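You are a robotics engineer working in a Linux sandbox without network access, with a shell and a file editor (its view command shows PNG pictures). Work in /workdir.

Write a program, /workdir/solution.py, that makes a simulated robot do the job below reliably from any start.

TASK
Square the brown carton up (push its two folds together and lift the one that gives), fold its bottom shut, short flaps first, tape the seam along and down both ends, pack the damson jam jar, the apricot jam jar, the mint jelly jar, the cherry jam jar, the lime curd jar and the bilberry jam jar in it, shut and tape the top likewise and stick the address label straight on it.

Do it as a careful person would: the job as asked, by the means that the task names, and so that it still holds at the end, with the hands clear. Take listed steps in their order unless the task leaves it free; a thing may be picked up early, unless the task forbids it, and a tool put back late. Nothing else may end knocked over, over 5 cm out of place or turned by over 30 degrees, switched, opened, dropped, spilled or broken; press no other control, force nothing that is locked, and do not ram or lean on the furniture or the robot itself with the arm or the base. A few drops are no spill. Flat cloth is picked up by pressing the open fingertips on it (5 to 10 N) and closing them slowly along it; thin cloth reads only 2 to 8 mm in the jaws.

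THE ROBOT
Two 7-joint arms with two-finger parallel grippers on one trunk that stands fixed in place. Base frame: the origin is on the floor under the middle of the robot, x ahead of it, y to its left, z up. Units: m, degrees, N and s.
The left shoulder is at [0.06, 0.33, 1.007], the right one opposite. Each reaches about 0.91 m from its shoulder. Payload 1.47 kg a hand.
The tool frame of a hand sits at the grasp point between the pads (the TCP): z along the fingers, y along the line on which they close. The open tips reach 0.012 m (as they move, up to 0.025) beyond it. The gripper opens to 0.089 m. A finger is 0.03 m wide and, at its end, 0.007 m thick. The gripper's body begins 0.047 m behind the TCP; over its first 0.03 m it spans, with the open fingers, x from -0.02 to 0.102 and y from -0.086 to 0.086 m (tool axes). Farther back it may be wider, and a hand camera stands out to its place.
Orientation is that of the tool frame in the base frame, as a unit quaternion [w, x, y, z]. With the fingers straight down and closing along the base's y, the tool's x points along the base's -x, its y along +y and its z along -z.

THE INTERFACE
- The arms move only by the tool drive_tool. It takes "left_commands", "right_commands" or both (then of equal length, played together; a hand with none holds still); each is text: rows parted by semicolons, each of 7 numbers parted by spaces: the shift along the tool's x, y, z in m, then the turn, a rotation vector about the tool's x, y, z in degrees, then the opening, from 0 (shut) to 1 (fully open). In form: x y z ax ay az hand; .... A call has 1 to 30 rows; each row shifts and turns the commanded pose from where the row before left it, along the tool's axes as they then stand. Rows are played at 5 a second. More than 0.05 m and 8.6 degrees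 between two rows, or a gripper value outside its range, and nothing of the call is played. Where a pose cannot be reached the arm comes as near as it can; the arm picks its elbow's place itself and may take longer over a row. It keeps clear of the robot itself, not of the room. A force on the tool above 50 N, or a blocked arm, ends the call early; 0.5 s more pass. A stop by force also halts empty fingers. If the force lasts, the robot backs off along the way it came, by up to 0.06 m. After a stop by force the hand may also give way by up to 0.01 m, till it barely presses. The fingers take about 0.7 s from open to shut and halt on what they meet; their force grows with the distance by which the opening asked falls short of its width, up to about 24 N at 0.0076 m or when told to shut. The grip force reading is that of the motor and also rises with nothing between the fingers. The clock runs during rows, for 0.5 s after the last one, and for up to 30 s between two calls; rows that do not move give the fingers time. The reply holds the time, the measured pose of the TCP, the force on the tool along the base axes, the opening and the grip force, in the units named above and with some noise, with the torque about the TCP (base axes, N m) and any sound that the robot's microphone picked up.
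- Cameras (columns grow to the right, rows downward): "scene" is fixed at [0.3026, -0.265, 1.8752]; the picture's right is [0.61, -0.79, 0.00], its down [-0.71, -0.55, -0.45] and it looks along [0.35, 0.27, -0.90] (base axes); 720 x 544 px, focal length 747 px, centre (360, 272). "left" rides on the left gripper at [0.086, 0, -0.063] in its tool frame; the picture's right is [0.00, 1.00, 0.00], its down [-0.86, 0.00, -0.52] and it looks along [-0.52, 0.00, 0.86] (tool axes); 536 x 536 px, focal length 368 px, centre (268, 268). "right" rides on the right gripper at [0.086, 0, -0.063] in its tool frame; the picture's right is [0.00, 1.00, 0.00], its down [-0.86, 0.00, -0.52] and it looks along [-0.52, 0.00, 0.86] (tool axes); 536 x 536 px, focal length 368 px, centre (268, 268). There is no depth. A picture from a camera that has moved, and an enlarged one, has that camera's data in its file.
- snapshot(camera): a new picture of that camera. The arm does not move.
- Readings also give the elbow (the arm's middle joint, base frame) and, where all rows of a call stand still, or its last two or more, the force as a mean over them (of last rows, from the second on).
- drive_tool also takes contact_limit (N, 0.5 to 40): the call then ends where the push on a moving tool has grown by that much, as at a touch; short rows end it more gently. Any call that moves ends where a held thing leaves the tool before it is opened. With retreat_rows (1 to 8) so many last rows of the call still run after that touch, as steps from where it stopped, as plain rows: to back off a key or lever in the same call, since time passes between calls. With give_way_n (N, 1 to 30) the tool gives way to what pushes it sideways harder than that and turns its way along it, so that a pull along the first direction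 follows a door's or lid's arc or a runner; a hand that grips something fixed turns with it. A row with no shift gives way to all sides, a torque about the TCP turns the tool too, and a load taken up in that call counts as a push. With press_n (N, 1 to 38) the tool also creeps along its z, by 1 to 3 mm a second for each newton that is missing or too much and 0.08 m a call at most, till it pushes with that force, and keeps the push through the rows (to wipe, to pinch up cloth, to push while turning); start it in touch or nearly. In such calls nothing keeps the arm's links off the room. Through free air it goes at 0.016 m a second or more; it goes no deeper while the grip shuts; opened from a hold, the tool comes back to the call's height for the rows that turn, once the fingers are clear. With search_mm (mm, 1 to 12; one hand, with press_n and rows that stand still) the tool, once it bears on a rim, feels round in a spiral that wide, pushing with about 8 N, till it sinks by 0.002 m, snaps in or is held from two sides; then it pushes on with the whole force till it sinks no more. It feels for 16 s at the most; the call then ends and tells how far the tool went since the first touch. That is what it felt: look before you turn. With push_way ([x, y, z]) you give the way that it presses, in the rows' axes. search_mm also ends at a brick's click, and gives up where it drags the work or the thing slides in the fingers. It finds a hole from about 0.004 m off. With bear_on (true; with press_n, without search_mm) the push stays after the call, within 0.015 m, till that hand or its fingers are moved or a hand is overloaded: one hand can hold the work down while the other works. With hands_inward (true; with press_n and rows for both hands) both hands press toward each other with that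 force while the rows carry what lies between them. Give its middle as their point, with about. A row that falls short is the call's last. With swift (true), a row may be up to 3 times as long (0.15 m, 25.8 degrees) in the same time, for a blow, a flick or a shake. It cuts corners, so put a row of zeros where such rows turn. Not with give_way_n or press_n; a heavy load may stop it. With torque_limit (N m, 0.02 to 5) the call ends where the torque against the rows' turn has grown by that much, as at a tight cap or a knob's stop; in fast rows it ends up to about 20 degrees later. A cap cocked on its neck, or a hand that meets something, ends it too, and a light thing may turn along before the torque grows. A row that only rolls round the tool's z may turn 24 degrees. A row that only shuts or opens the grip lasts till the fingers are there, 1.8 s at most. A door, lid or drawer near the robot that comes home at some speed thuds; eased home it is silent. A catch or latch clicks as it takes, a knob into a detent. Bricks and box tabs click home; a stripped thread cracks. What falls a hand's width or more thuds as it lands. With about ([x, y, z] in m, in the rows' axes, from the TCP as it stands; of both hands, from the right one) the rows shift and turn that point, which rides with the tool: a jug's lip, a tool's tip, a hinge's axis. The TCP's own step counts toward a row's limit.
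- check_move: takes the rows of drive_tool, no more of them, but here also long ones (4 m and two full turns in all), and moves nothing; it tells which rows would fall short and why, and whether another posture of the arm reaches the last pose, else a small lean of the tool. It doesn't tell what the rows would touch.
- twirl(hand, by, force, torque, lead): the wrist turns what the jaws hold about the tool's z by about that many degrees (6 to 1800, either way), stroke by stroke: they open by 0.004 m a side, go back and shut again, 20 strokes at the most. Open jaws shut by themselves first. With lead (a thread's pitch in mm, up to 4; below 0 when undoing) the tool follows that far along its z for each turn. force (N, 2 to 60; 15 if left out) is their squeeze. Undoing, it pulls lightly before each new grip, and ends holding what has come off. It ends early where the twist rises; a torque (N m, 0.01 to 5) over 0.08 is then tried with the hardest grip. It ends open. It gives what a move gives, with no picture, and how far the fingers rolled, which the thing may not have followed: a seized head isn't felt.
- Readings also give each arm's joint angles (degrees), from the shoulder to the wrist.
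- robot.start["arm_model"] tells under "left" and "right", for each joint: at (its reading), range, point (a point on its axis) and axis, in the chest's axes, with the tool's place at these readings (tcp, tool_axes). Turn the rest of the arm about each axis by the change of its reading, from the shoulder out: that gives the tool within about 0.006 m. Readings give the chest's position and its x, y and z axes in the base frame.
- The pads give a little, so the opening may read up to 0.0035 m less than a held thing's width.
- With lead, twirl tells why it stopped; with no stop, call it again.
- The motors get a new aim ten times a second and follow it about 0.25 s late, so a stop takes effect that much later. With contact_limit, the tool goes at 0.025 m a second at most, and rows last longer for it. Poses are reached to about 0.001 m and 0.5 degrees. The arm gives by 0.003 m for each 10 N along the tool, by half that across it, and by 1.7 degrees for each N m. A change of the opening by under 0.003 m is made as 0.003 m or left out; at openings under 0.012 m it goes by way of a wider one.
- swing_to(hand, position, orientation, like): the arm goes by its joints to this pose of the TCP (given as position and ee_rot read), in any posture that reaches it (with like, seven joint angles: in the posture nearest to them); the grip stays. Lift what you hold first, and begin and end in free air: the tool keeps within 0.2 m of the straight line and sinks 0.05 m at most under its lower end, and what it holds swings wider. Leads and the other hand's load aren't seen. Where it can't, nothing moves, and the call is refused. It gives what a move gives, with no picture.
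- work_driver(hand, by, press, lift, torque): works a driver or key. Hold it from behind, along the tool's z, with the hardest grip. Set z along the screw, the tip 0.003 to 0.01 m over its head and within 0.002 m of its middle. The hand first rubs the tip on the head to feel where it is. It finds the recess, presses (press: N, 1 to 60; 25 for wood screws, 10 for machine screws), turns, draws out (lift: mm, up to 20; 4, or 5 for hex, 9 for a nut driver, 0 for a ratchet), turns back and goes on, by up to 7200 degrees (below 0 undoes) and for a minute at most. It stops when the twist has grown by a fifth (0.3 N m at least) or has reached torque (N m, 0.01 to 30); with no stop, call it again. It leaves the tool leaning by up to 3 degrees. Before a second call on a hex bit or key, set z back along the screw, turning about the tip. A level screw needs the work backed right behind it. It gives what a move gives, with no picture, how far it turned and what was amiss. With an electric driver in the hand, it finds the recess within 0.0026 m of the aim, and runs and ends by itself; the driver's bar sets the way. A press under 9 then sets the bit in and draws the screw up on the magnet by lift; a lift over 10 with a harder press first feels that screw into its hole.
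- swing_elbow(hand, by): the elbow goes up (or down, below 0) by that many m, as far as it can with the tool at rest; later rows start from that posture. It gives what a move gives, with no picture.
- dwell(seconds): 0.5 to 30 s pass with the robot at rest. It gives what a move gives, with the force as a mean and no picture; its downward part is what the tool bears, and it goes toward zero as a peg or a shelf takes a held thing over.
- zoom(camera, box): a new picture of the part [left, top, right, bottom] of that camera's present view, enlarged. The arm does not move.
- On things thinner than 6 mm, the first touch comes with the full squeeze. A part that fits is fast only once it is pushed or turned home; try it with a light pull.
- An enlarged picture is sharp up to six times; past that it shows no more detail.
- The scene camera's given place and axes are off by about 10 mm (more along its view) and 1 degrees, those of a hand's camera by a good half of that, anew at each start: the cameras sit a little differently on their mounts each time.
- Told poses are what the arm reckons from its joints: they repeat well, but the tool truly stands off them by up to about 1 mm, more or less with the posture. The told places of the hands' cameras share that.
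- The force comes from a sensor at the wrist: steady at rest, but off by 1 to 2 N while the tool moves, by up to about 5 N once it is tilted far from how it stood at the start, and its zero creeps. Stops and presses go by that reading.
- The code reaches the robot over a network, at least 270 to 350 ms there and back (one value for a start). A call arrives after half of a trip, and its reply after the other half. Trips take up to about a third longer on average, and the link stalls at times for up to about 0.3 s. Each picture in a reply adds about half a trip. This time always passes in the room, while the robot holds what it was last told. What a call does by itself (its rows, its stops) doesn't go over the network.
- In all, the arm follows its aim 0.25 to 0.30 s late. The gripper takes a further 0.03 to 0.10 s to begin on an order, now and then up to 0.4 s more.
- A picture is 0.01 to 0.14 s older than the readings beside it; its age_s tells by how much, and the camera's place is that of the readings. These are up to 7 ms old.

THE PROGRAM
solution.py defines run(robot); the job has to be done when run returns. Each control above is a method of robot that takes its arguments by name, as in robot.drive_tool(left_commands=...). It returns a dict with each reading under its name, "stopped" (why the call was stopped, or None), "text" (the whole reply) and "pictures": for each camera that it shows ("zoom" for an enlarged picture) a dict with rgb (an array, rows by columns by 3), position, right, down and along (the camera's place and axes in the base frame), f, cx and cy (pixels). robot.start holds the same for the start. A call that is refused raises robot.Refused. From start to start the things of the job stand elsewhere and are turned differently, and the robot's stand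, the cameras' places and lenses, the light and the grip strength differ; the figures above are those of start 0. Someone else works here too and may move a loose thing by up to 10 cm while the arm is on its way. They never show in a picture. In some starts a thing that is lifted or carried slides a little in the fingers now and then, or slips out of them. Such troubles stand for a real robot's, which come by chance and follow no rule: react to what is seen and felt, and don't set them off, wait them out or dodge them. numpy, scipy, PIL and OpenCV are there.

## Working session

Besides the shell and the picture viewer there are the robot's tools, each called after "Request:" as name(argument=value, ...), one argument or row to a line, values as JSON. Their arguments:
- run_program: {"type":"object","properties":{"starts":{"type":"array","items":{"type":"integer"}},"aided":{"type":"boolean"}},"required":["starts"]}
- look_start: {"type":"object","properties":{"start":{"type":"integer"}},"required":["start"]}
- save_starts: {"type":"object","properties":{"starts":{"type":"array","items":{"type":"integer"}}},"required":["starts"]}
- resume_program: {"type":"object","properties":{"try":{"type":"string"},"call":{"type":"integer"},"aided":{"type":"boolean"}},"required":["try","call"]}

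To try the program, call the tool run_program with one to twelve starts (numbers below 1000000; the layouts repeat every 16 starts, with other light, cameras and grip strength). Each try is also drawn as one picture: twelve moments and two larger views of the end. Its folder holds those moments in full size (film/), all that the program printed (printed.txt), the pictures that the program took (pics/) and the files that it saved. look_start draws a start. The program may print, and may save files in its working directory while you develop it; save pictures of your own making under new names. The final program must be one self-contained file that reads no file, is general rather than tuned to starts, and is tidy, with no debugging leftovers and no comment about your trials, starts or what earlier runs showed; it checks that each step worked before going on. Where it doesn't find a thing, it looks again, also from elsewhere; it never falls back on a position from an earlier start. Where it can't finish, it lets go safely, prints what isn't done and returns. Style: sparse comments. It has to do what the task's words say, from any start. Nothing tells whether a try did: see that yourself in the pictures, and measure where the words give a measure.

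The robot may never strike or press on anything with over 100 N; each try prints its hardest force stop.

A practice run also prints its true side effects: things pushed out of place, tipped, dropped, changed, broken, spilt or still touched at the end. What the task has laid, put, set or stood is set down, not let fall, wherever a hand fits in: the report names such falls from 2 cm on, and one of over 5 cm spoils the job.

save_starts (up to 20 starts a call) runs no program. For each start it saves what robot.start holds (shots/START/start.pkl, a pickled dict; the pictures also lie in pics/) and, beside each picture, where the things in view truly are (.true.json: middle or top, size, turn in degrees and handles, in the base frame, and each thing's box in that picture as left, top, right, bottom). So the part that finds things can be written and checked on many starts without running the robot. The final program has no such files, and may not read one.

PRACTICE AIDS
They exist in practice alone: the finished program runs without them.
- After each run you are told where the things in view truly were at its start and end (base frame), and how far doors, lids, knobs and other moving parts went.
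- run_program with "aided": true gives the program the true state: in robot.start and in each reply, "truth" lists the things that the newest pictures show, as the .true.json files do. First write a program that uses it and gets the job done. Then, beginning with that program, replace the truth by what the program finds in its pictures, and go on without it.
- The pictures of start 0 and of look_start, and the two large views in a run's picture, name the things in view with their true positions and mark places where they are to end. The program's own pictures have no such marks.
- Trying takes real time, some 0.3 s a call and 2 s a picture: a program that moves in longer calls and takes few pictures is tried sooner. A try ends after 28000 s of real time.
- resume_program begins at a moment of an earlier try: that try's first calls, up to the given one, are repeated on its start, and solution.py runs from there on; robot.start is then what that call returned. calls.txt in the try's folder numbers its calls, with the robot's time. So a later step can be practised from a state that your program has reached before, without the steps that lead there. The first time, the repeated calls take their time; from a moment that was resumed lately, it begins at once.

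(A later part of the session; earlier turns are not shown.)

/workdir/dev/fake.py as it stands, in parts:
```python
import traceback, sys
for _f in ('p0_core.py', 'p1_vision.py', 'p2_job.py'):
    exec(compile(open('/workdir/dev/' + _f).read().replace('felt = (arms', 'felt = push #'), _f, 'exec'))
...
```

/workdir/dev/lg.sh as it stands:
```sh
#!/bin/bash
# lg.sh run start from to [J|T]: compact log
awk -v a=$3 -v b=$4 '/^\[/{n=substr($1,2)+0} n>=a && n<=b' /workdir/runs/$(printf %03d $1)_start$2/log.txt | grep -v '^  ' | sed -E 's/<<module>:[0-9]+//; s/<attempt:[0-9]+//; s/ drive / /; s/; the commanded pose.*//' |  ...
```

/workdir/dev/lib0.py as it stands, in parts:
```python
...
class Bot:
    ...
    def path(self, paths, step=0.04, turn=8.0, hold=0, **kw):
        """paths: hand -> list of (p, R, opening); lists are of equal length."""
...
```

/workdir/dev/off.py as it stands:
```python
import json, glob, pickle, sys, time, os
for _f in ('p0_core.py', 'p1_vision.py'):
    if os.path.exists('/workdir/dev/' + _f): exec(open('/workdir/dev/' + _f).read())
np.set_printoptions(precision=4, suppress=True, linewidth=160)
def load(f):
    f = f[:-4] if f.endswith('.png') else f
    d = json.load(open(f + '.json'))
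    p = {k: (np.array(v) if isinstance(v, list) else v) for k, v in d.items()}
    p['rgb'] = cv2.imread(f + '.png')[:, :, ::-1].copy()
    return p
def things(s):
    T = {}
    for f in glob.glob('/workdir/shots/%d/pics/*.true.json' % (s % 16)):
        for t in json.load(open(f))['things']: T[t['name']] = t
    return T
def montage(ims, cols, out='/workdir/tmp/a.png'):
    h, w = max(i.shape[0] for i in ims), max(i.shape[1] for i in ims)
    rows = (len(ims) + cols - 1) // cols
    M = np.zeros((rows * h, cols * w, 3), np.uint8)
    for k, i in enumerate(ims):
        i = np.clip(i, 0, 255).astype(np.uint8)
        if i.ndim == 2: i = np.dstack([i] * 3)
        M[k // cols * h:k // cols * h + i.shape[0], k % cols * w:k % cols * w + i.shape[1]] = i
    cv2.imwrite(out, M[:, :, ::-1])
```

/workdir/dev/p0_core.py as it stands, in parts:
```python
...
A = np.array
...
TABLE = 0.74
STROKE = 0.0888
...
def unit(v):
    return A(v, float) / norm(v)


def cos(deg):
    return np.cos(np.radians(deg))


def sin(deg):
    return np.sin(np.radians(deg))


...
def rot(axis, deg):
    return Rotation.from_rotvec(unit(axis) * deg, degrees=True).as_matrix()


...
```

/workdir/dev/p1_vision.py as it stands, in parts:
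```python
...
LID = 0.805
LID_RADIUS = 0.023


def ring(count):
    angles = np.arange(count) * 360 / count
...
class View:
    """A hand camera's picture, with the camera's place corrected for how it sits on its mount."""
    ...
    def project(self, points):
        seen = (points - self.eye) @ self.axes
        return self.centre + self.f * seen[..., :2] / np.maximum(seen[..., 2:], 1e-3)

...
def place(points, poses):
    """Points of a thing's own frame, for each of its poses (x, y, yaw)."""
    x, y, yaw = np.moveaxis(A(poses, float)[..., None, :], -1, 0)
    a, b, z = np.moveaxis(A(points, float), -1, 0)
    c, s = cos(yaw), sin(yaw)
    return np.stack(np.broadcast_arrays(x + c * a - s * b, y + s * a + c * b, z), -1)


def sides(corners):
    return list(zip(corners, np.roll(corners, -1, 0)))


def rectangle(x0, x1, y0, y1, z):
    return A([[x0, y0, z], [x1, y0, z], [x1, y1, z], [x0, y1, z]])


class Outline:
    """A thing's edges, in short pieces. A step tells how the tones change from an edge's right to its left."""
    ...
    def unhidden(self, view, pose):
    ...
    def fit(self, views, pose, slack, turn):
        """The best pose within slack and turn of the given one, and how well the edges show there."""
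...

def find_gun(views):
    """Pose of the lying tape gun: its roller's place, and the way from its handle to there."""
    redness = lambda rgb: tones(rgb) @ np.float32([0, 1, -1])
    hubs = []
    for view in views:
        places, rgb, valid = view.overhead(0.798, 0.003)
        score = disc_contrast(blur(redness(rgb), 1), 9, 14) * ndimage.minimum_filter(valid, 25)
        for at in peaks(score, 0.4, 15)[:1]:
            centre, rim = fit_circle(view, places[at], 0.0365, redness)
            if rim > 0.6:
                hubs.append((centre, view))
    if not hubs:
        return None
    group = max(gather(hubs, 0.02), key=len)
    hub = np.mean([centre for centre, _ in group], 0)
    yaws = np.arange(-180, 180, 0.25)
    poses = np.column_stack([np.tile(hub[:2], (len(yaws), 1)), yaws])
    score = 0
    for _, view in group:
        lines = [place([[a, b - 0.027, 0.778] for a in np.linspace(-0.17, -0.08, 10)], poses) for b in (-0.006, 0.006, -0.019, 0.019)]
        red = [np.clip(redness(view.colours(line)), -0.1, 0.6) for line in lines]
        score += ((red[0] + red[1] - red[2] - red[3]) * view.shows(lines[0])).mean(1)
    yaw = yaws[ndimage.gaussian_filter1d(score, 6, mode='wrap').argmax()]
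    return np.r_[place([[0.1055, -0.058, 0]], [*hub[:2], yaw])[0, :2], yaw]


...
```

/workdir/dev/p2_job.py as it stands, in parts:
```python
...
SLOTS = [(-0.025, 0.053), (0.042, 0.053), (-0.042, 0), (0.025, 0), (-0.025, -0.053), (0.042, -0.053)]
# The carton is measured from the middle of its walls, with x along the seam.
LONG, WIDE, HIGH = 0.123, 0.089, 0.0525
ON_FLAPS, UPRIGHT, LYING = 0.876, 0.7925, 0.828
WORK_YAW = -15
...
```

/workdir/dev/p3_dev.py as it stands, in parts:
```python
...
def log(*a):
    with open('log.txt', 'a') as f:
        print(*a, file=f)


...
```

View /workdir/runs/042_start22/film.png

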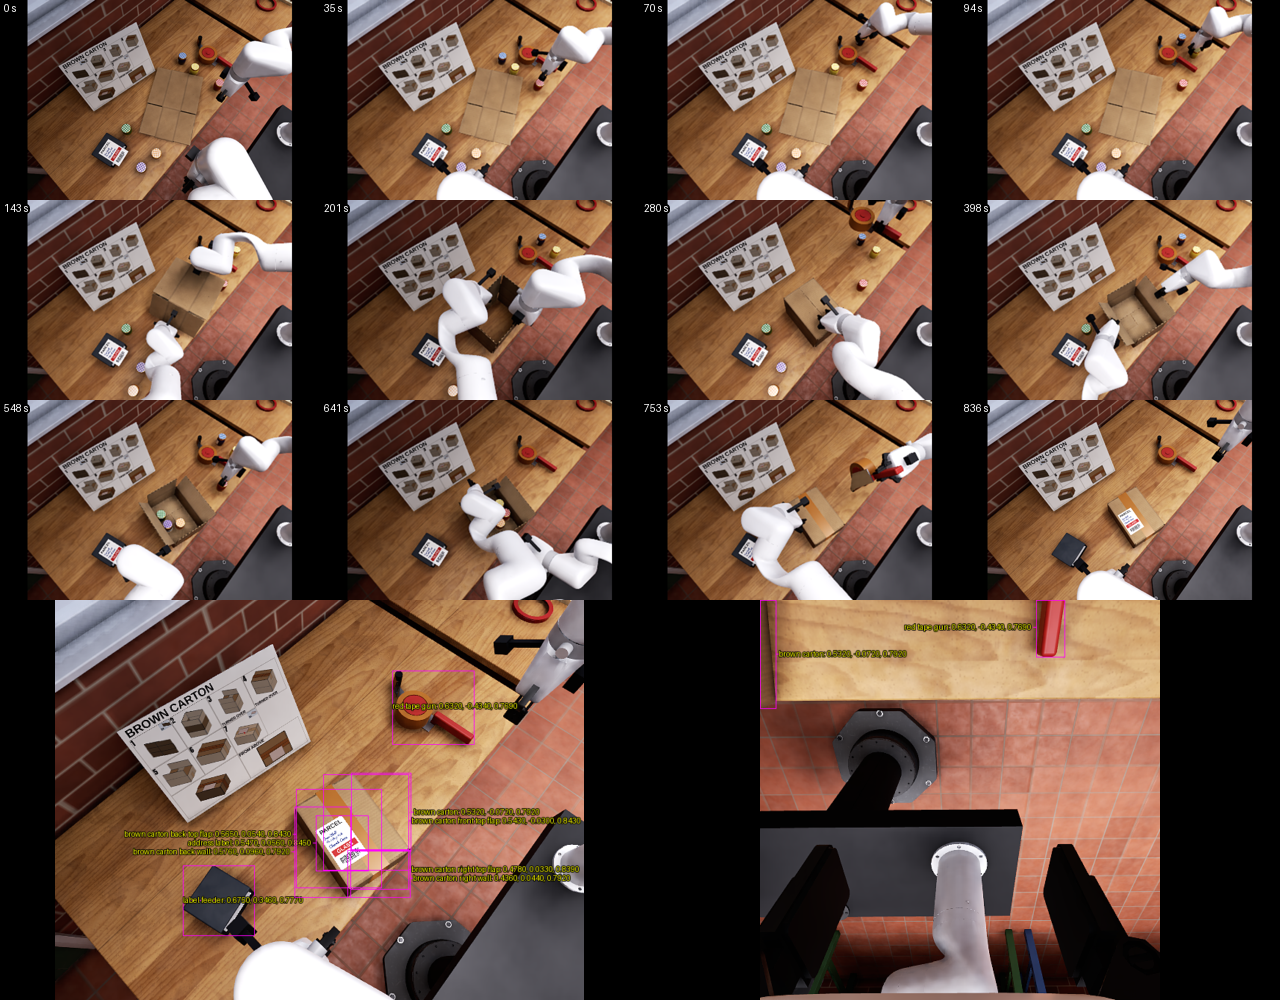

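```bash
cd /workdir; grep -n "STEP\|CARTON" runs/042_start22/log.txt | cut -c1-120; dev/lg.sh 42 22 108 140 | cut -c1-170
```

```text
1:=== STEP 0 square the carton up survey after call 0
13:=== STEP 1 square the carton up make_room after call 11
57:=== STEP 2 square the carton up square after call 54
70:=== STEP 3 fold the bottom shut stand_up after call 66
74:CARTON tube 69 2 height 0.828 expected 0.555 -0.126 0.000 true 0.564 -0.100 2.000
83:=== STEP 4 fold the bottom shut spread_flaps after call 77
87:CARTON open 80 2 height 0.876 expected 0.530 0.030 -90.000 true 0.533 0.031 -89.000
95:=== STEP 5 fold the bottom shut fold after call 87
99:CARTON spread 90 2 height 0.876 expected 0.555 0.010 -15.000 true 0.552 0.010 -14.000
107:=== STEP 6 tape the bottom tape after call 97
119:CARTON folded 108 1 height 0.876 expected 0.552 0.010 -14.000 true 0.566 0.016 -11.000
146:=== STEP 7 turn the carton over turn_over after call 134
150:CARTON shut 137 2 height 0.876 expected 0.566 0.016 -11.000 true 0.564 0.016 -10.000
159:=== STEP 8 turn the carton over spread_flaps after call 145
163:CARTON open 148 2 height 0.7925 expected 0.555 0.010 -15.000 true 0.556 0.010 -15.000
168:=== STEP 9 turn the carton over <lambda> after call 152
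172:CARTON spread 155 2 height 0.7925 expected 0.556 0.010 -15.000 true 0.556 0.010 -15.000
173:=== STEP 10 pack the damson jam jar <lambda> after call 155
184:=== STEP 11 pack the apricot jam jar <lambda> after call 165
234:=== STEP 12 pack the mint jelly jar <lambda> after call 198
245:=== STEP 13 pack the cherry jam jar <lambda> after call 208
256:=== STEP 14 pack the lime curd jar <lambda> after call 218
267:=== STEP 15 pack the bilberry jam jar <lambda> after call 228
278:=== STEP 16 shut the top fold after call 238
282:CARTON spread 241 2 height 0.7925 expected 0.556 0.010 -15.000 true 0.555 0.011 -15.000
290:=== STEP 17 tape the top tape after call 248
301:CARTON folded 258 1 height 0.7925 expected 0.555 0.011 -15.000 true 0.554 0.012 -15.000
328:=== STEP 18 stick the label on stick_label after call 284
333:CARTON shut 288 2 height 0.7925 expected 0.554 0.012 -15.000 true 0.554 0.012 -15.000
351:=== STEP 19 clear the hands rest after call 305
[108 t=273] snaps look_at_carton:777<find_carton:1321 left Bb=46 Bw=88 Fb=52 Lb=89 Lw=92 Rb=89 in [0.566, 0.016, 0.921] yaw -11.0 gun [0.627, -0.435, 1.049] tilt 0 tilt 9
CARTON folded 108 1 height 0.876 expected 0.552 0.010 -14.000 true 0.566 0.016 -11.000
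[109 t=276] tape:1120 | L 0.503 0.028 1.057 F(0.9 -0.9 1.9) o=88.8 
[110 t=280] tape:1121 | L 0.498 0.027 0.957 F(0.1 -0.8 13.1) o=35.5 
[111 t=287] tape:1141 | L 0.498 0.027 0.957 F(0.3 -0.6 13.4) o=35.2 | R 0.719 -0.018 1.082 F(0.4 0.3 -4.0) o=22.1 
[112 t=289] roll:1133<tape:1144 | L 0.498 0.027 0.957 F(0.3 -0.8 13.4) o=35.2 | R 0.705 -0.016 1.081 F(0.9 -0.3 -4.1) o=22.1 
[113 t=290] roll:1133<tape:1146 | L 0.498 0.027 0.957 F(-0.1 -0.8 13.7) o=34.8 | R 0.697 -0.015 1.083 F(5.3 -0.8 -4.1) o=22.3 heard: rip
[114 t=292] roll:1133<tape:1148 | L 0.498 0.027 0.957 F(-0.3 -0.4 13.7) o=34.8 | R 0.696 -0.015 1.104 F(4.8 -0.9 -4.2) o=22.3 heard: rip
[115 t=296] roll:1133<tape:1151 | L 0.498 0.027 0.957 F(0.5 -1.0 13.1) o=34.8 | R 0.671 -0.009 1.146 F(1.0 -0.3 2.9) o=22.1 heard: rip
[116 t=299] roll:1133<tape:1152 | L 0.498 0.027 0.957 F(0.2 -1.0 13.1) o=34.8 | R 0.613 0.003 1.146 F(1.2 -0.4 3.4) o=22.1 heard: rip, rip
[117 t=303] tape:1153 | L 0.617 0.171 1.017 F(1.4 -1.0 1.5) o=44.9 
[118 t=309] roll:1133<tape:1155 | R 0.448 0.034 1.123 F(0.6 -0.3 3.1) o=22.1 heard: rip, rip, rip
[119 t=314] roll:1133<tape:1156 | R 0.313 0.061 1.072 F(-0.1 -0.4 2.9) o=22.3 heard: rip, rip
[120 t=317] tape:1157 | L 0.589 0.022 0.956 F(-0.7 0.0 11.3) o=44.4 
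[121 t=321] tape:1159 | L 0.589 0.022 0.956 F(-0.5 0.2 11.5) o=44.4 | R 0.255 0.072 1.026 F(0.6 0.1 -4.7) o=22.1 heard: rip
[122 t=322] roll:1133<tape:1162 | L 0.589 0.022 0.956 F(-0.3 -0.1 11.3) o=44.4 | R 0.257 0.071 1.029 F(-2.5 0.7 -4.0) o=22.1 
[123 t=324] roll:1133<tape:1162 | L 0.589 0.022 0.956 F(0.5 -0.6 11.4) o=43.9 | R 0.258 0.071 1.029 F(-2.8 0.7 -3.7) o=22.1 
[124 t=325] roll:1133<tape:1162 | L 0.589 0.022 0.956 F(1.2 -0.9 11.1) o=43.7 | R 0.259 0.071 1.029 F(-3.7 0.9 -4.2) o=22.1 heard: rip
[125 t=327] roll:1133<tape:1164 | L 0.590 0.022 0.956 F(1.9 -1.1 11.0) o=43.7 | R 0.259 0.071 1.012 F(-5.0 1.1 -3.6) o=22.1 heard: rip
[126 t=330] roll:1133<tape:1165 | L 0.590 0.022 0.956 F(1.6 -1.2 10.7) o=43.7 | R 0.260 0.071 0.986 F(-4.0 0.5 -3.7) o=22.3 heard: rip
[127 t=332] tape:1168 | L 0.590 0.022 0.956 F(1.3 -1.1 11.1) o=43.7 | R 0.311 0.060 1.045 F(-0.1 0.0 -4.3) o=22.1 
[128 t=334] tape:1168 | L 0.590 0.022 0.956 F(1.4 -0.9 10.8) o=43.7 | R 0.360 0.051 1.073 F(-1.6 0.5 -4.0) o=22.1 heard: snap
[129 t=337] tape:1174 | L 0.588 0.123 1.076 F(1.3 -0.7 1.5) o=42.8 | R 0.435 -0.194 1.206 F(0.6 -0.1 -4.1) o=22.1 
[130 t=341] return_gun:1105<tape:1176 | R 0.568 -0.452 1.054 F(0.1 1.0 -3.6) o=22.1 
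[131 t=343] set_down:897<return_gun:1106 | R 0.569 -0.452 0.809 F(0.3 0.2 -3.6) o=22.1 
[132 t=346] set_down:898<return_gun:1106 | R 0.570 -0.452 0.774 F(-0.4 0.2 -2.3) o=22.1 
[133 t=348] release:244<return_gun:1107 | R 0.569 -0.452 0.774 F(0.3 -0.2 0.4) o=55.2 
[134 t=350] return_gun:1108<tape:1176 | R 0.567 -0.452 0.923 F(-0.1 0.4 -0.4) o=55.2 
=== STEP 7 turn the carton over turn_over after call 134
[135 t=354] look_at_carton:775<find_carton:1321 | L 0.461 0.225 1.075 F(3.0 -3.0 3.0) o=88.8 | R 0.463 -0.192 1.076 F(0.1 -0.1 0.4) o=86.8 
[136 t=354] snaps look_at_carton:777<find_carton:1321 left Bb=90 Bw=90 Fb=90 Ft=1 Lb=90 Lw=90 Rb=90 in [0.564, 0.016, 0.921] yaw -10.0 tilt 90
[137 t=354] snaps look_at_carton:777<find_carton:1321 right Bb=90 Bw=90 Fb=90 Ft=1 Lb=90 Lw=90 Rb=90 in [0.564, 0.016, 0.921] yaw -10.0 tilt 90
CARTON shut 137 2 height 0.876 expected 0.566 0.016 -11.000 true 0.564 0.016 -10.000
[138 t=362] turn_over:1074 | L 0.588 0.149 0.871 F(2.4 -1.5 1.5) o=47.5 | R 0.541 -0.117 0.871 F(0.1 0.0 0.5) o=48.4 
[139 t=364] turn_over:1075 | L 0.585 0.131 0.871 F(2.2 5.6 1.8) o=48.0 | R 0.545 -0.097 0.871 F(-1.5 -6.3 0.8) o=48.8 
[140 t=366] turn_over:1076 | L 0.585 0.131 0.954 F(3.3 5.7 1.3) o=48.0 | R 0.546 -0.097 0.954 F(-1.3 -7.1 -0.4) o=48.8 
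```

```bash
cd /workdir; echo 16; dev/lg.sh 42 16 183 190 | cut -c1-300; echo 18; dev/lg.sh 42 18 33 41| cut -c1-300; echo 22;  dev/lg.sh 42 22 166 171| cut -c1-220; echo 17; dev/lg.sh 42 17 14 19 | cut -c1-220; dev/lg.sh 42 17 76 88 | cut -c1-220; echo 19;  dev/lg.sh 42 19 55 70 | cut -c1-240
```

```text
16
[183 t=482] pack:957 | L 0.480 0.300 1.020 F(-0.3 -1.0 -0.1) o=58.0 
=== STEP 12 pack the mint jelly jar <lambda> after call 183
[184 t=487] travel:867<pick_jar:876 | L 0.718 0.301 0.909 F(-0.2 -1.0 -0.1) o=75.6 
[185 t=487] snaps pick_jar:878<pack:946 left Bt=-32 Bw=89 Ft=-32 Lt=-0 Rt=-0 Rw=91 in [0.599, 0.008, 0.748] yaw 165.0 tilt 90
[186 t=489] pick_jar:889<pack:946 | L 0.717 0.299 0.855 F(-0.1 -0.7 0.0) o=75.6 
[187 t=492] pick_jar:890<pack:946 | L 0.717 0.299 0.800 F(-0.3 -1.0 -0.2) o=75.6 
[188 t=494] grip:237<pick_jar:892 | L 0.717 0.300 0.800 F(0.2 -0.4 0.1) o=49.2 
[189 t=496] pack:951 | L 0.717 0.300 0.953 F(-0.1 -0.6 -0.5) o=34.4 stopped in row 4 (left hand): the held thing left the tool
SNAG Traceback (most recent call last):
<run_path>.Slip: a thing slipped out of the left hand

Traceback (most recent call last):
<run_path>.Slip: a thing slipped out of the left hand

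[190 t=496] snaps <module>:74<_run_code:88 scene Bt=-32 Bw=89 Fb=90 Ft=-32 Lt=-0 Rt=-0 Rw=91 in [0.599, 0.008, 0.748] yaw 165.0 tilt 90
18
[33 t=70] release:244<make_room:935 | R 0.645 -0.622 0.798 F(0.0 -0.1 0.8) o=70.0 
[34 t=71] make_room:937 | R 0.626 -0.608 0.883 F(0.0 0.1 0.5) o=70.0 
[35 t=74] travel:867<pick_jar:876 | L 0.491 0.199 0.910 F(0.3 0.2 0.5) o=76.0 
[36 t=74] snaps pick_jar:878<make_room:931 left Fb=0 Ft=0 Lb=0 Lt=0 Lw=2 in [0.536, -0.025, 0.828] yaw -83.0 tilt 0
[37 t=76] pick_jar:889<make_room:931 | L 0.493 0.196 0.855 F(0.5 0.1 0.1) o=76.0 
[38 t=79] pick_jar:890<make_room:931 | L 0.493 0.196 0.800 F(0.6 0.2 0.4) o=76.0 
[39 t=82] grip:237<pick_jar:892 | L 0.493 0.196 0.800 F(0.9 0.4 0.5) o=49.6 
[40 t=83] travel:867<make_room:933 | L 0.491 0.224 0.886 F(0.2 0.3 0.2) o=34.0 stopped in row 5 (left hand): the held thing left the tool
SNAG Traceback (most recent call last):
<run_path>.Slip: a thing slipped out of the left hand

Traceback (most recent call last):
<run_path>.Slip: a thing slipped out of the left hand

[41 t=83] snaps <module>:74<_run_code:88 scene Fb=0 Ft=0 Lb=0 Lt=0 Lw=2 in [0.536, -0.025, 0.828] yaw -83.0 tilt 0
22
[166 t=442] travel:867<pick_jar:876 | L 0.472 0.394 0.910 F(0.2 0.4 0.6) o=75.1 
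[167 t=442] snaps pick_jar:878<pack:946 left Bt=-33 Fb=90 Ft=-33 Lt=-0 Rt=-0 Rw=90 in [0.556, 0.01, 0.748] yaw 165.0 tilt 90
[168 t=444] pick_jar:889<pack:946 | L 0.472 0.393 0.855 F(0.2 0.0 0.5) o=75.1 
[169 t=447] pick_jar:890<pack:946 | L 0.471 0.394 0.800 F(0.0 0.1 0.5) o=75.1 
[170 t=449] grip:237<pick_jar:892 | L 0.472 0.393 0.800 F(0.0 0.4 0.7) o=34.3 
SNAG Traceback (most recent call last):
<run_path>.Snag: the left hand missed its grip

[171 t=451] let_go:1228 | L 0.472 0.393 0.800 F(0.2 0.2 0.3) o=61.6 
17
[14 t=31] swing rest:254<make_room:916 | R 0.420 -0.330 1.120 F(0.0 0.1 0.3) o=88.9 
[15 t=35] travel:867<pick_jar:876 | L 0.395 0.266 0.910 F(-0.2 -0.2 0.4) o=76.0 
[16 t=35] snaps pick_jar:878<make_room:931 left Fb=0 Ft=0 Lb=0 Lt=0 Lw=2 in [0.46, 0.085, 0.828] yaw -90.0 tilt 0
[17 t=37] pick_jar:889<make_room:931 | L 0.394 0.265 0.856 F(0.0 -0.5 0.0) o=76.0 
[18 t=39] pick_jar:890<make_room:931 | L 0.395 0.265 0.820 F(0.4 -0.1 0.5) o=76.0 
SNAG Traceback (most recent call last):
<run_path>.Snag: something is in the way of the damson jam jar

[19 t=41] let_go:1228 | L 0.395 0.265 0.820 F(0.1 -0.3 0.5) o=88.9 
[76 t=157] make_room:937 | R 0.645 -0.518 0.890 F(-0.2 0.2 0.0) o=69.8 
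=== STEP 2 square the carton up square after call 76
[77 t=162] rest:249<square:969 | L 0.420 0.330 1.120 F(0.1 -0.2 -0.1) o=86.8 | R 0.420 -0.329 1.120 F(-0.4 0.7 0.6) o=88.9 
[78 t=165] look_down:769<find_flat_again:962 | L 0.466 -0.001 1.091 F(-0.1 -1.1 -0.3) o=86.8 
[79 t=165] snaps look_down:770<find_flat_again:962 left Bb=0 Bt=0 Bw=178 Fb=0 Lb=0 Lw=2 Rb=-0 Rw=2 in [0.46, 0.085, 0.828] yaw -90.0
[80 t=169] travel:867<slide_flat:997 | L 0.507 -0.002 0.789 F(0.1 -0.1 0.0) o=71.3 
[81 t=171] slide_flat:998<square:973 | L 0.506 -0.001 0.772 F(-0.2 0.0 1.0) o=71.3 
[82 t=173] slide_flat:999<square:973 | L 0.486 -0.042 0.771 F(-0.2 0.2 0.4) o=71.3 
[83 t=175] slide_flat:1000<square:973 | L 0.487 -0.041 0.921 F(0.3 0.3 -0.6) o=71.3 
[84 t=177] look_down:769<find_flat_again:962 | L 0.446 -0.041 1.092 F(-0.7 -1.1 -0.2) o=88.9 
[85 t=177] snaps look_down:770<find_flat_again:962 left Bb=0 Bt=0 Bw=178 Fb=0 Lb=0 Rb=-0 Rw=2 in [0.46, 0.084, 0.828] yaw -90.0
[86 t=182] square:976 | L 0.507 0.205 0.825 F(0.7 -0.4 -0.7) o=44.3 | R 0.506 -0.248 0.825 F(0.6 0.2 0.4) o=44.3 
[87 t=185] square:978 | L 0.508 0.204 0.771 F(-0.4 0.0 1.3) o=44.3 | R 0.505 -0.249 0.768 F(-0.2 0.1 0.8) o=44.3 
SNAG Traceback (most recent call last):
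<run_path>.Snag: something is in the way at the folds

Traceback (most recent call last):
<run_path>.Snag: something is in the way at the folds

[88 t=185] snaps <module>:74<_run_code:88 scene Fb=0 Ft=0 Lb=0 Lt=0 Lw=2 Rt=-0 Rw=2 in [0.46, 0.084, 0.828] yaw -90.0
19
[55 t=115] rest:249<square:969 | L 0.419 0.329 1.121 F(0.1 0.1 0.0) o=86.4 | R 0.420 -0.329 1.120 F(-0.1 -0.2 0.1) o=88.7 
[56 t=118] look_down:769<find_flat_again:962 | L 0.518 -0.150 1.093 F(-0.1 -0.2 0.2) o=86.4 
[57 t=118] snaps look_down:770<find_flat_again:962 left Bb=0 Bt=0 Bw=178 Fb=0 Lb=0 Lw=2 Rb=-0 Rw=2 in [0.51, -0.065, 0.828] yaw -90.0
[58 t=123] square:976 | L 0.560 0.077 0.827 F(0.1 0.1 0.2) o=43.9 | R 0.558 -0.377 0.826 F(0.3 -0.2 -0.1) o=43.9 
[59 t=126] square:978 | L 0.560 0.077 0.766 F(-0.2 0.1 0.2) o=43.9 | R 0.556 -0.376 0.766 F(0.0 -0.1 0.1) o=43.9 
[60 t=128] square:980 | L 0.563 0.070 0.766 F(-1.3 17.7 4.0) o=44.5 | R 0.556 -0.370 0.765 F(0.0 -18.7 -0.2) o=43.9 
[61 t=135] square:981 | L 0.560 -0.007 0.768 F(0.3 11.4 -1.1) o=43.9 | R 0.558 -0.331 0.926 F(-0.8 -8.2 12.2) o=44.5 
[62 t=137] square:981 | L 0.560 -0.057 0.769 F(-0.6 9.0 -0.4) o=44.5 | R 0.557 -0.302 0.927 F(-1.0 -4.4 9.3) o=44.5 
[63 t=141] square:986 | L 0.556 0.098 0.970 F(-0.2 0.4 0.0) o=43.9 | R 0.555 -0.276 0.915 F(-0.4 -0.7 0.8) o=43.9 
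[64 t=143] square:988 | R 0.555 -0.235 0.891 F(-0.7 -0.5 0.4) o=43.9 
[65 t=146] square:989 | R 0.556 -0.215 0.872 F(0.3 -0.3 0.8) o=43.9 
[66 t=152] square:990 | R 0.555 -0.402 1.004 F(-0.3 0.0 0.2) o=43.9 
=== STEP 3 fold the bottom shut stand_up after call 66
[67 t=158] look_at_carton:775<find_carton:1321 | L 0.450 -0.009 1.027 F(-0.3 0.3 0.0) o=87.1 | R 0.450 -0.428 1.027 F(0.5 -0.2 0.3) o=87.1 
[68 t=158] snaps look_at_carton:777<find_carton:1321 left Bb=0 Bw=101 Lb=-0 Lt=-0 Lw=79 Rb=0 Rt=0 Rw=79 tilt 0
[69 t=158] snaps look_at_carton:777<find_carton:1321 right Bb=0 Bw=101 Lb=-0 Lt=-0 Lw=79 Rb=0 Rt=0 Rw=79 tilt 0
Traceback (most recent call last):
KeyError: 'brown carton inside'

[70 t=158] snaps <module>:74<_run_code:88 scene Bb=0 Bw=101 Lb=-0 Lt=-0 Lw=79 Rb=0 Rt=0 Rw=79 tilt 0
```

```bash
cd /workdir; for f in runs/03[5-7]_start*/log.txt runs/042*/log.txt; do grep -H "left the tool\|slid\|slip" $f | grep "^[^ ]*:\[" | cut -c1-330; done; grep -n "left the tool\|thud" runs/035_start1/log.txt | cut -c1-400; dev/lg.sh 35 1 1 200 | tail -12 | cut -c1-250
```

```text
runs/035_start1/log.txt:[27 t=64] drive travel:866<make_room:931 | R 0.517 -0.291 0.885 F(0.2 -0.4 -0.2) o=34.1 J(118 -10 -112 127 -12 50 10) stopped in row 5 (right hand): the held thing left the tool; the commanded pose is now the measured one
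runs/042_start16/log.txt:[189 t=496] drive pack:951<attempt:1235 | L 0.717 0.300 0.953 F(-0.1 -0.6 -0.5) T(0.12 -0.01 0.00) o=34.4 J(-24 44 44 67 -30 77 -30) stopped in row 4 (left hand): the held thing left the tool; the commanded pose is now the measured one
runs/042_start17/log.txt:[80 t=169] drive travel:867<slide_flat:997 | L 0.507 -0.002 0.789 F(0.1 -0.1 0.0) T(-0.01 0.00 0.01) o=71.3 J(8 34 32 106 -24 46 53) 
runs/042_start17/log.txt:[81 t=171] drive slide_flat:998<square:973 | L 0.506 -0.001 0.772 F(-0.2 0.0 1.0) T(-0.04 0.01 -0.01) o=71.3 J(9 36 30 107 -26 44 54) 
runs/042_start17/log.txt:[82 t=173] drive slide_flat:999<square:973 | L 0.486 -0.042 0.771 F(-0.2 0.2 0.4) T(-0.01 0.02 -0.01) o=71.3 J(14 38 30 104 -26 45 58) 
runs/042_start17/log.txt:[83 t=175] drive slide_flat:1000<square:973 | L 0.487 -0.041 0.921 F(0.3 0.3 -0.6) T(-0.03 0.02 0.01) o=71.3 J(11 24 36 98 -16 63 52) 
runs/042_start18/log.txt:[40 t=83] drive travel:867<make_room:933 | L 0.491 0.224 0.886 F(0.2 0.3 0.2) T(-0.05 0.01 0.00) o=34.0 J(9 1 4 130 -0 49 -25) stopped in row 5 (left hand): the held thing left the tool; the commanded pose is now the measured one
29:[27 t=64] drive travel:866<make_room:931 | R 0.517 -0.291 0.885 F(0.2 -0.4 -0.2) o=34.1 J(118 -10 -112 127 -12 50 10) stopped in row 5 (right hand): the held thing left the tool; the commanded pose is now the measured one
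[20 t=47] release:244<make_room:933 | L 0.442 0.435 0.800 F(0.0 -0.2 0.3) o=70.4 
[21 t=49] make_room:935 | L 0.442 0.435 0.890 F(0.1 -0.1 -0.1) o=70.4 
[22 t=54] travel:866<pick_jar:875 | R 0.530 -0.245 0.909 F(0.0 0.1 0.2) o=76.0 
[23 t=54] snaps pick_jar:877<make_room:929 right Bt=0 Bw=178 Rb=-0 Rt=-0 Rw=2 in [0.46, 0.085, 0.828] yaw -90.0 tilt 0
[24 t=56] pick_jar:888<make_room:929 | R 0.530 -0.244 0.855 F(0.1 -0.3 0.5) o=76.0 
[25 t=59] pick_jar:889<make_room:929 | R 0.531 -0.245 0.799 F(0.2 -0.3 0.2) o=76.0 
[26 t=62] grip:237<pick_jar:891 | R 0.531 -0.245 0.799 F(0.1 -0.2 0.2) o=49.3 
[27 t=64] travel:866<make_room:931 | R 0.517 -0.291 0.885 F(0.2 -0.4 -0.2) o=34.1 stopped in row 5 (right hand): the held thing left the tool
Traceback (most recent call last):
<run_path>.Slip: a thing slipped out of the right hand

[28 t=64] snaps <module>:74<_run_code:88 scene Bt=0 Bw=178 Rb=-0 Rt=-0 Rw=2 in [0.46, 0.085, 0.828] yaw -90.0 tilt 0
```

```bash
cd /workdir; cat > dev/cdata.py <<'E'
exec(open('/workdir/dev/off.py').read())
import re
def cases(pattern):
    out = []
    for d in sorted(glob.glob('/workdir/runs/' + pattern)):
        if not os.path.exists(d + '/log.txt'): continue
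        L = open(d + '/log.txt').read().split('\n')
        snaps = [int(re.match(r'\[(\d+)', l)[1]) for l in L if ' snaps ' in l]
        pics = sorted(f for f in glob.glob(d + '/pics/*.png') if '/000_' not in f)
        if len(pics) != len(snaps): continue
        pic = dict(zip(snaps, pics))
        mounts = pickle.load(open(d + '/state_01.pkl', 'rb'))['job']['mounts'] if os.path.exists(d + '/state_01.pkl') else None
        for l in L:
            if l.startswith('CARTON'):
                w = l.split()
                n, k = int(w[2]), int(w[3])
                out.append(dict(run=d.split('/')[-1], state=w[1], n=n, height=float(w[5]), expected=A(w[7:10], float), true=A(w[11:14], float),
                                files=[pic[m] for m in range(n - k + 1, n + 1)], mounts=mounts, truth=json.load(open(d + '/truth_%03d.json' % n))))
    return out
def views(c):
    return [View(load(f), 'left' if 'left' in f.split('/')[-1] else 'right', STROKE, c['mounts']['left' if 'left' in f.split('/')[-1] else 'right']) for f in c['files']]
E
cd dev; python3 - <<'E'
exec(open('cdata.py').read())
C = cases('042_start22')
ims=[]
for c in C:
    print(c['state'], c['files'])
    if c['n'] in (155,): continue
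    for v in views(c): ims.append(cv2.resize(v.rgb,(400,400),interpolation=cv2.INTER_AREA))
montage(ims,4)
E
```

```text
tube ['/workdir/runs/042_start22/pics/092_left.png', '/workdir/runs/042_start22/pics/093_right.png']
open ['/workdir/runs/042_start22/pics/106_left.png', '/workdir/runs/042_start22/pics/107_right.png']
spread ['/workdir/runs/042_start22/pics/118_left.png', '/workdir/runs/042_start22/pics/119_right.png']
folded ['/workdir/runs/042_start22/pics/141_left.png']
shut ['/workdir/runs/042_start22/pics/174_left.png', '/workdir/runs/042_start22/pics/175_right.png']
open ['/workdir/runs/042_start22/pics/186_left.png', '/workdir/runs/042_start22/pics/187_right.png']
spread ['/workdir/runs/042_start22/pics/194_left.png', '/workdir/runs/042_start22/pics/195_right.png']
spread ['/workdir/runs/042_start22/pics/288_left.png', '/workdir/runs/042_start22/pics/289_right.png']
folded ['/workdir/runs/042_start22/pics/308_left.png']
shut ['/workdir/runs/042_start22/pics/339_left.png', '/workdir/runs/042_start22/pics/340_right.png']
```

View /workdir/tmp/a.png

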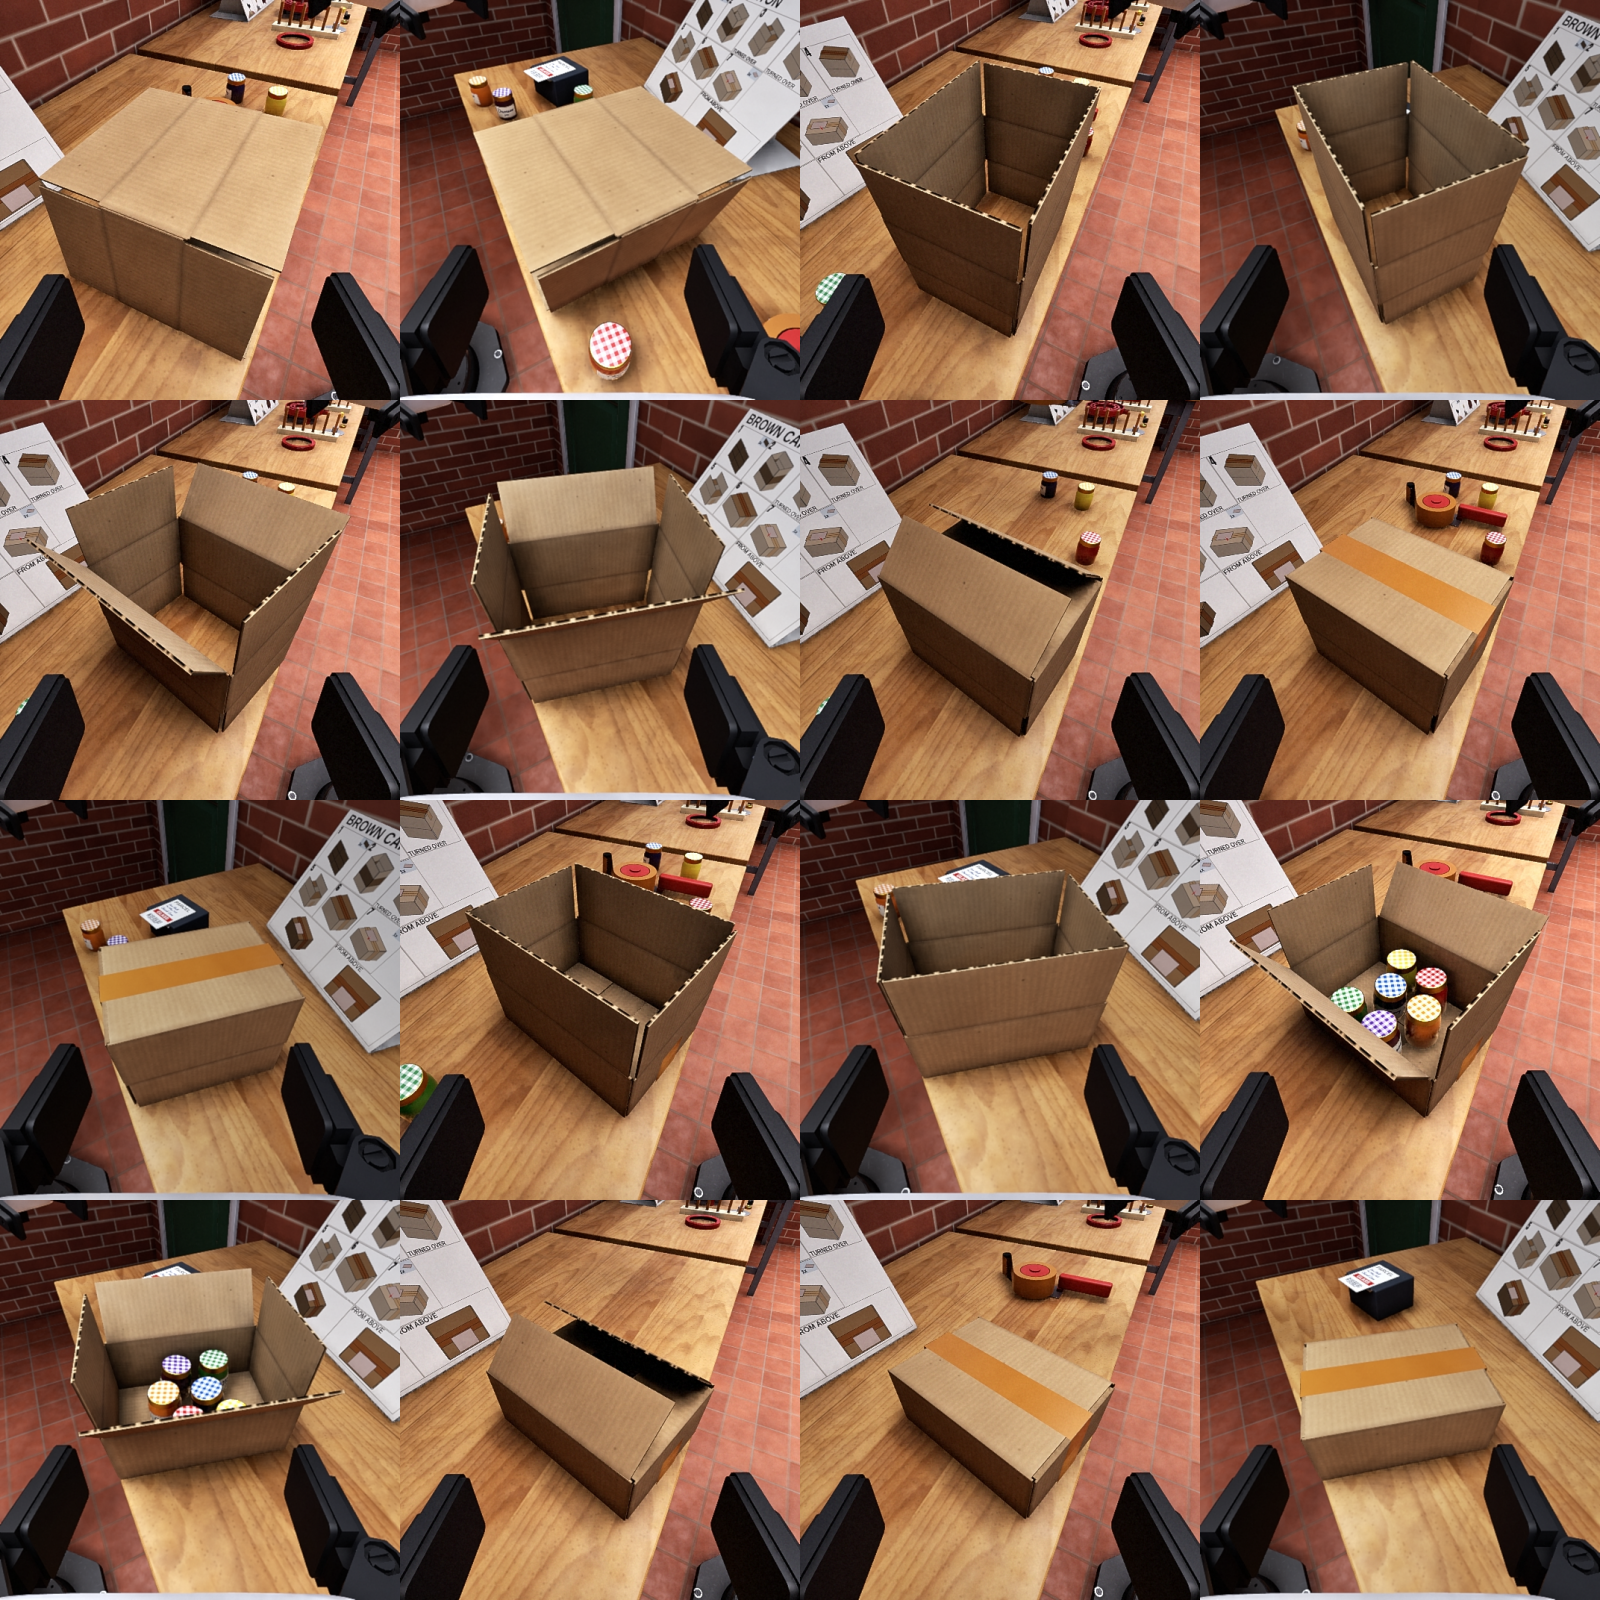

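```bash
cd /workdir/dev
python3 - <<'E'
s=open('p1_vision.py').read()
new='''def tube_outline(angle):
    """The opened carton lying on a long wall, with its x along the tube and its end walls at angle."""
    shift, top = 0.085 * cos(angle), TABLE + 0.004 + 0.17 * sin(angle)
    low, high = rectangle(-0.135, 0.135, shift - 0.123, shift + 0.123, TABLE), rectangle(-0.136, 0.136, -shift - 0.122, -shift + 0.122, top)
    walls = [A([low[k], low[k + 1], high[k + 1], high[k]]) for k in (0, 2)]
    return Outline(sides(low) + sides(high) + list(zip(low, high)), panels=walls + [high])


def box_outline(state, height):
    """The standing carton, with its upper flaps open, spread, folded or shut."""
    low, rim = (rectangle(-LONG, LONG, -WIDE, WIDE, z) for z in (TABLE, height + 0.051))
    panels = [A([*foot, *head[::-1]]) for foot, head in zip(sides(low), sides(rim))]
    edges = sides(low) + list(zip(low, rim))
    angles = {'open': (0, 0), 'spread': (-33, 0), 'folded': (48, 90), 'shut': (90, 90)}[state]
    for k, (a, b) in enumerate(sides(rim)):
        angle, along = angles[k % 2], unit(b - a)
        out = (0.083 if k % 2 else 0.086) * (rot(along, -angle) @ Z)
        flap = A([a + 0.003 * along, b - 0.003 * along, b - 0.003 * along + out, a + 0.003 * along + out])
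        panels.append(flap)
        edges += [(a, b)] * bool(angle) + sides(flap)[1:] * (angle < 90)
    return Outline(edges, panels=panels)


def find_gun(views):'''
s=s.replace("def find_gun(views):",new)
s=s.replace("LID_RADIUS = 0.023\n","LID_RADIUS = 0.023\n# The carton is measured from the middle of its walls, with x along the seam.\nLONG, WIDE, HIGH = 0.123, 0.089, 0.0525\n")
open('p1_vision.py','w').write(s)
s=open('p2_job.py').read()
s=s.replace("# The carton is measured from the middle of its walls, with x along the seam.\nLONG, WIDE, HIGH = 0.123, 0.089, 0.0525\n","")
open('p2_job.py','w').write(s)
E
cat > t5.py <<'E'
exec(open('cdata.py').read())
C = cases(sys.argv[1])
ims = []
for c in C:
    V = views(c); t = time.time()
    if c['state'] == 'tube':
        r = [(*tube_outline(a).fit(V, c['expected'], 0.04, 8), a) for a in range(68, 100, 5)]
        pose, score, a = max(r, key=lambda x: x[1]); o = tube_outline(a)
        extra = 'angle %d true %s ' % (a, c['truth'].get('brown carton left wall', {}).get('now')) + ' '.join('%.2f' % x[1] for x in r)
    else:
        o = box_outline(c['state'], c['height'])
        pose, score = o.fit(V, c['expected'], 0.03, 8)
        extra = ' '.join('%s %.2f' % (s[:2], box_outline(s, c['height']).fit(V, c['expected'], 0.03, 8)[1]) for s in ('open', 'spread', 'folded', 'shut') if s != c['state'])
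        extra += ' off %.2f' % o.fit(V, c['expected'] + [0.06, 0.05, 0], 0.03, 8)[1]
    print(c['run'], '%-6s' % c['state'], c['height'], 'err %5.1f %5.1f %4.1f' % tuple((pose - c['true']) * [1000, 1000, 1]), 'score %.2f' % score, extra, '%.1fs' % (time.time() - t))
    for v in V:
        im = v.rgb.copy()
        for p in v.project(place(o.unhidden(v, pose).reshape(-1, 3), pose)): cv2.circle(im, tuple(np.int32(np.round(p))), 1, (0, 255, 255), -1)
        ims.append(cv2.resize(im, (400, 400), interpolation=cv2.INTER_AREA))
montage(ims[:12], 4)
E
python3 t5.py '04[2]*'; python3 t5.py '03[67]*'
```

```text
042_start16 tube   0.828 err  -2.0 -18.3  0.2 score 0.51 angle 83 true 79.8 0.30 0.37 0.47 0.51 0.50 0.48 0.46 1.1s
042_start16 open   0.876 err  -0.3  -1.2  0.1 score 0.65 sp 0.51 fo 0.40 sh 0.44 off 0.34 0.8s
042_start16 spread 0.876 err   3.6  -1.0 -0.9 score 0.60 op 0.48 fo 0.42 sh 0.53 off 0.33 0.7s
042_start16 folded 0.876 err  -2.6  -2.9  0.9 score 0.60 op 0.44 sp 0.42 sh 0.63 off 0.37 0.4s
042_start16 shut   0.876 err  -1.9   0.0  0.6 score 0.61 op 0.39 sp 0.40 fo 0.50 off 0.29 0.7s
042_start16 open   0.7925 err   0.9  -0.3  0.3 score 0.65 sp 0.48 fo 0.40 sh 0.49 off 0.30 0.7s
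042_start16 spread 0.7925 err   0.8  -1.4 -0.5 score 0.61 op 0.50 fo 0.40 sh 0.53 off 0.28 0.7s
042_start22 tube   0.828 err  -2.7 -17.1  0.1 score 0.54 angle 78 true 79.3 0.35 0.40 0.54 0.53 0.51 0.51 0.51 1.0s
042_start22 open   0.876 err  -0.2  -1.2 -0.5 score 0.69 sp 0.51 fo 0.47 sh 0.57 off 0.39 0.8s
042_start22 spread 0.876 err   3.3  -1.2 -1.7 score 0.62 op 0.51 fo 0.44 sh 0.55 off 0.36 0.8s
042_start22 folded 0.876 err  -3.6  -1.6  0.9 score 0.67 op 0.43 sp 0.47 sh 0.69 off 0.47 0.4s
042_start22 shut   0.876 err  -1.6   0.8 -0.3 score 0.70 op 0.41 sp 0.45 fo 0.60 off 0.33 0.7s
042_start22 open   0.7925 err  -1.0   1.3  0.8 score 0.71 sp 0.53 fo 0.45 sh 0.56 off 0.36 0.7s
042_start22 spread 0.7925 err   0.7   0.2 -0.2 score 0.65 op 0.52 fo 0.45 sh 0.56 off 0.35 0.7s
042_start22 spread 0.7925 err   0.2   0.3  0.0 score 0.65 op 0.53 fo 0.46 sh 0.56 off 0.36 0.7s
042_start22 folded 0.7925 err  -1.8  -0.1  0.3 score 0.74 op 0.41 sp 0.47 sh 0.76 off 0.38 0.4s
042_start22 shut   0.7925 err  -1.2   1.2  0.3 score 0.66 op 0.35 sp 0.39 fo 0.57 off 0.31 0.6s
036_start7 tube   0.828 err  -0.1 -17.4 -0.2 score 0.61 angle 78 true 78.3 0.35 0.42 0.61 0.53 0.53 0.52 0.54 1.2s
036_start7 open   0.876 err   0.9   0.2 -0.7 score 0.63 sp 0.50 fo 0.43 sh 0.52 off 0.36 0.8s
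036_start7 spread 0.876 err   3.2  -2.2 -1.7 score 0.61 op 0.52 fo 0.43 sh 0.53 off 0.40 0.8s
037_start0 tube   0.828 err  -1.1 -19.5  0.4 score 0.55 angle 83 true 79.5 0.35 0.41 0.53 0.55 0.54 0.53 0.50 1.0s
037_start0 open   0.876 err   0.1  -2.1 -0.4 score 0.62 sp 0.47 fo 0.37 sh 0.45 off 0.32 0.8s
037_start0 spread 0.876 err   3.3  -2.4 -1.2 score 0.58 op 0.48 fo 0.42 sh 0.51 off 0.34 0.8s
037_start6 tube   0.828 err  -4.7 -18.2 -2.2 score 0.45 angle 83 true 80.2 0.34 0.33 0.42 0.45 0.45 0.43 0.39 1.0s
037_start6 open   0.876 err  -0.4  -0.3  0.1 score 0.64 sp 0.49 fo 0.40 sh 0.49 off 0.34 0.8s
037_start6 spread 0.876 err   0.9  -0.3 -0.4 score 0.60 op 0.48 fo 0.43 sh 0.55 off 0.34 0.8s
037_start6 folded 0.876 err  -5.0  -1.1  0.2 score 0.58 op 0.42 sp 0.46 sh 0.68 off 0.35 0.4s
037_start6 shut   0.876 err  -2.7   0.8  1.2 score 0.57 op 0.34 sp 0.40 fo 0.47 off 0.28 0.7s
037_start6 open   0.7925 err   2.5  -0.3 -0.5 score 0.64 sp 0.48 fo 0.37 sh 0.47 off 0.34 0.6s
037_start6 spread 0.7925 err   2.1  -0.2 -1.3 score 0.62 op 0.49 fo 0.41 sh 0.53 off 0.35 0.7s
037_start7 tube   0.828 err   0.1 -16.0 -1.0 score 0.55 angle 78 true 79.0 0.37 0.40 0.55 0.55 0.53 0.52 0.51 0.9s
037_start7 open   0.876 err  -0.2   1.0 -0.3 score 0.66 sp 0.50 fo 0.43 sh 0.52 off 0.34 0.7s
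037_start7 spread 0.876 err   3.2  -1.9 -1.6 score 0.61 op 0.53 fo 0.44 sh 0.54 off 0.39 0.7s
037_start7 folded 0.876 err  -2.8  -1.9 -0.4 score 0.63 op 0.44 sp 0.44 sh 0.68 off 0.45 0.3s
```

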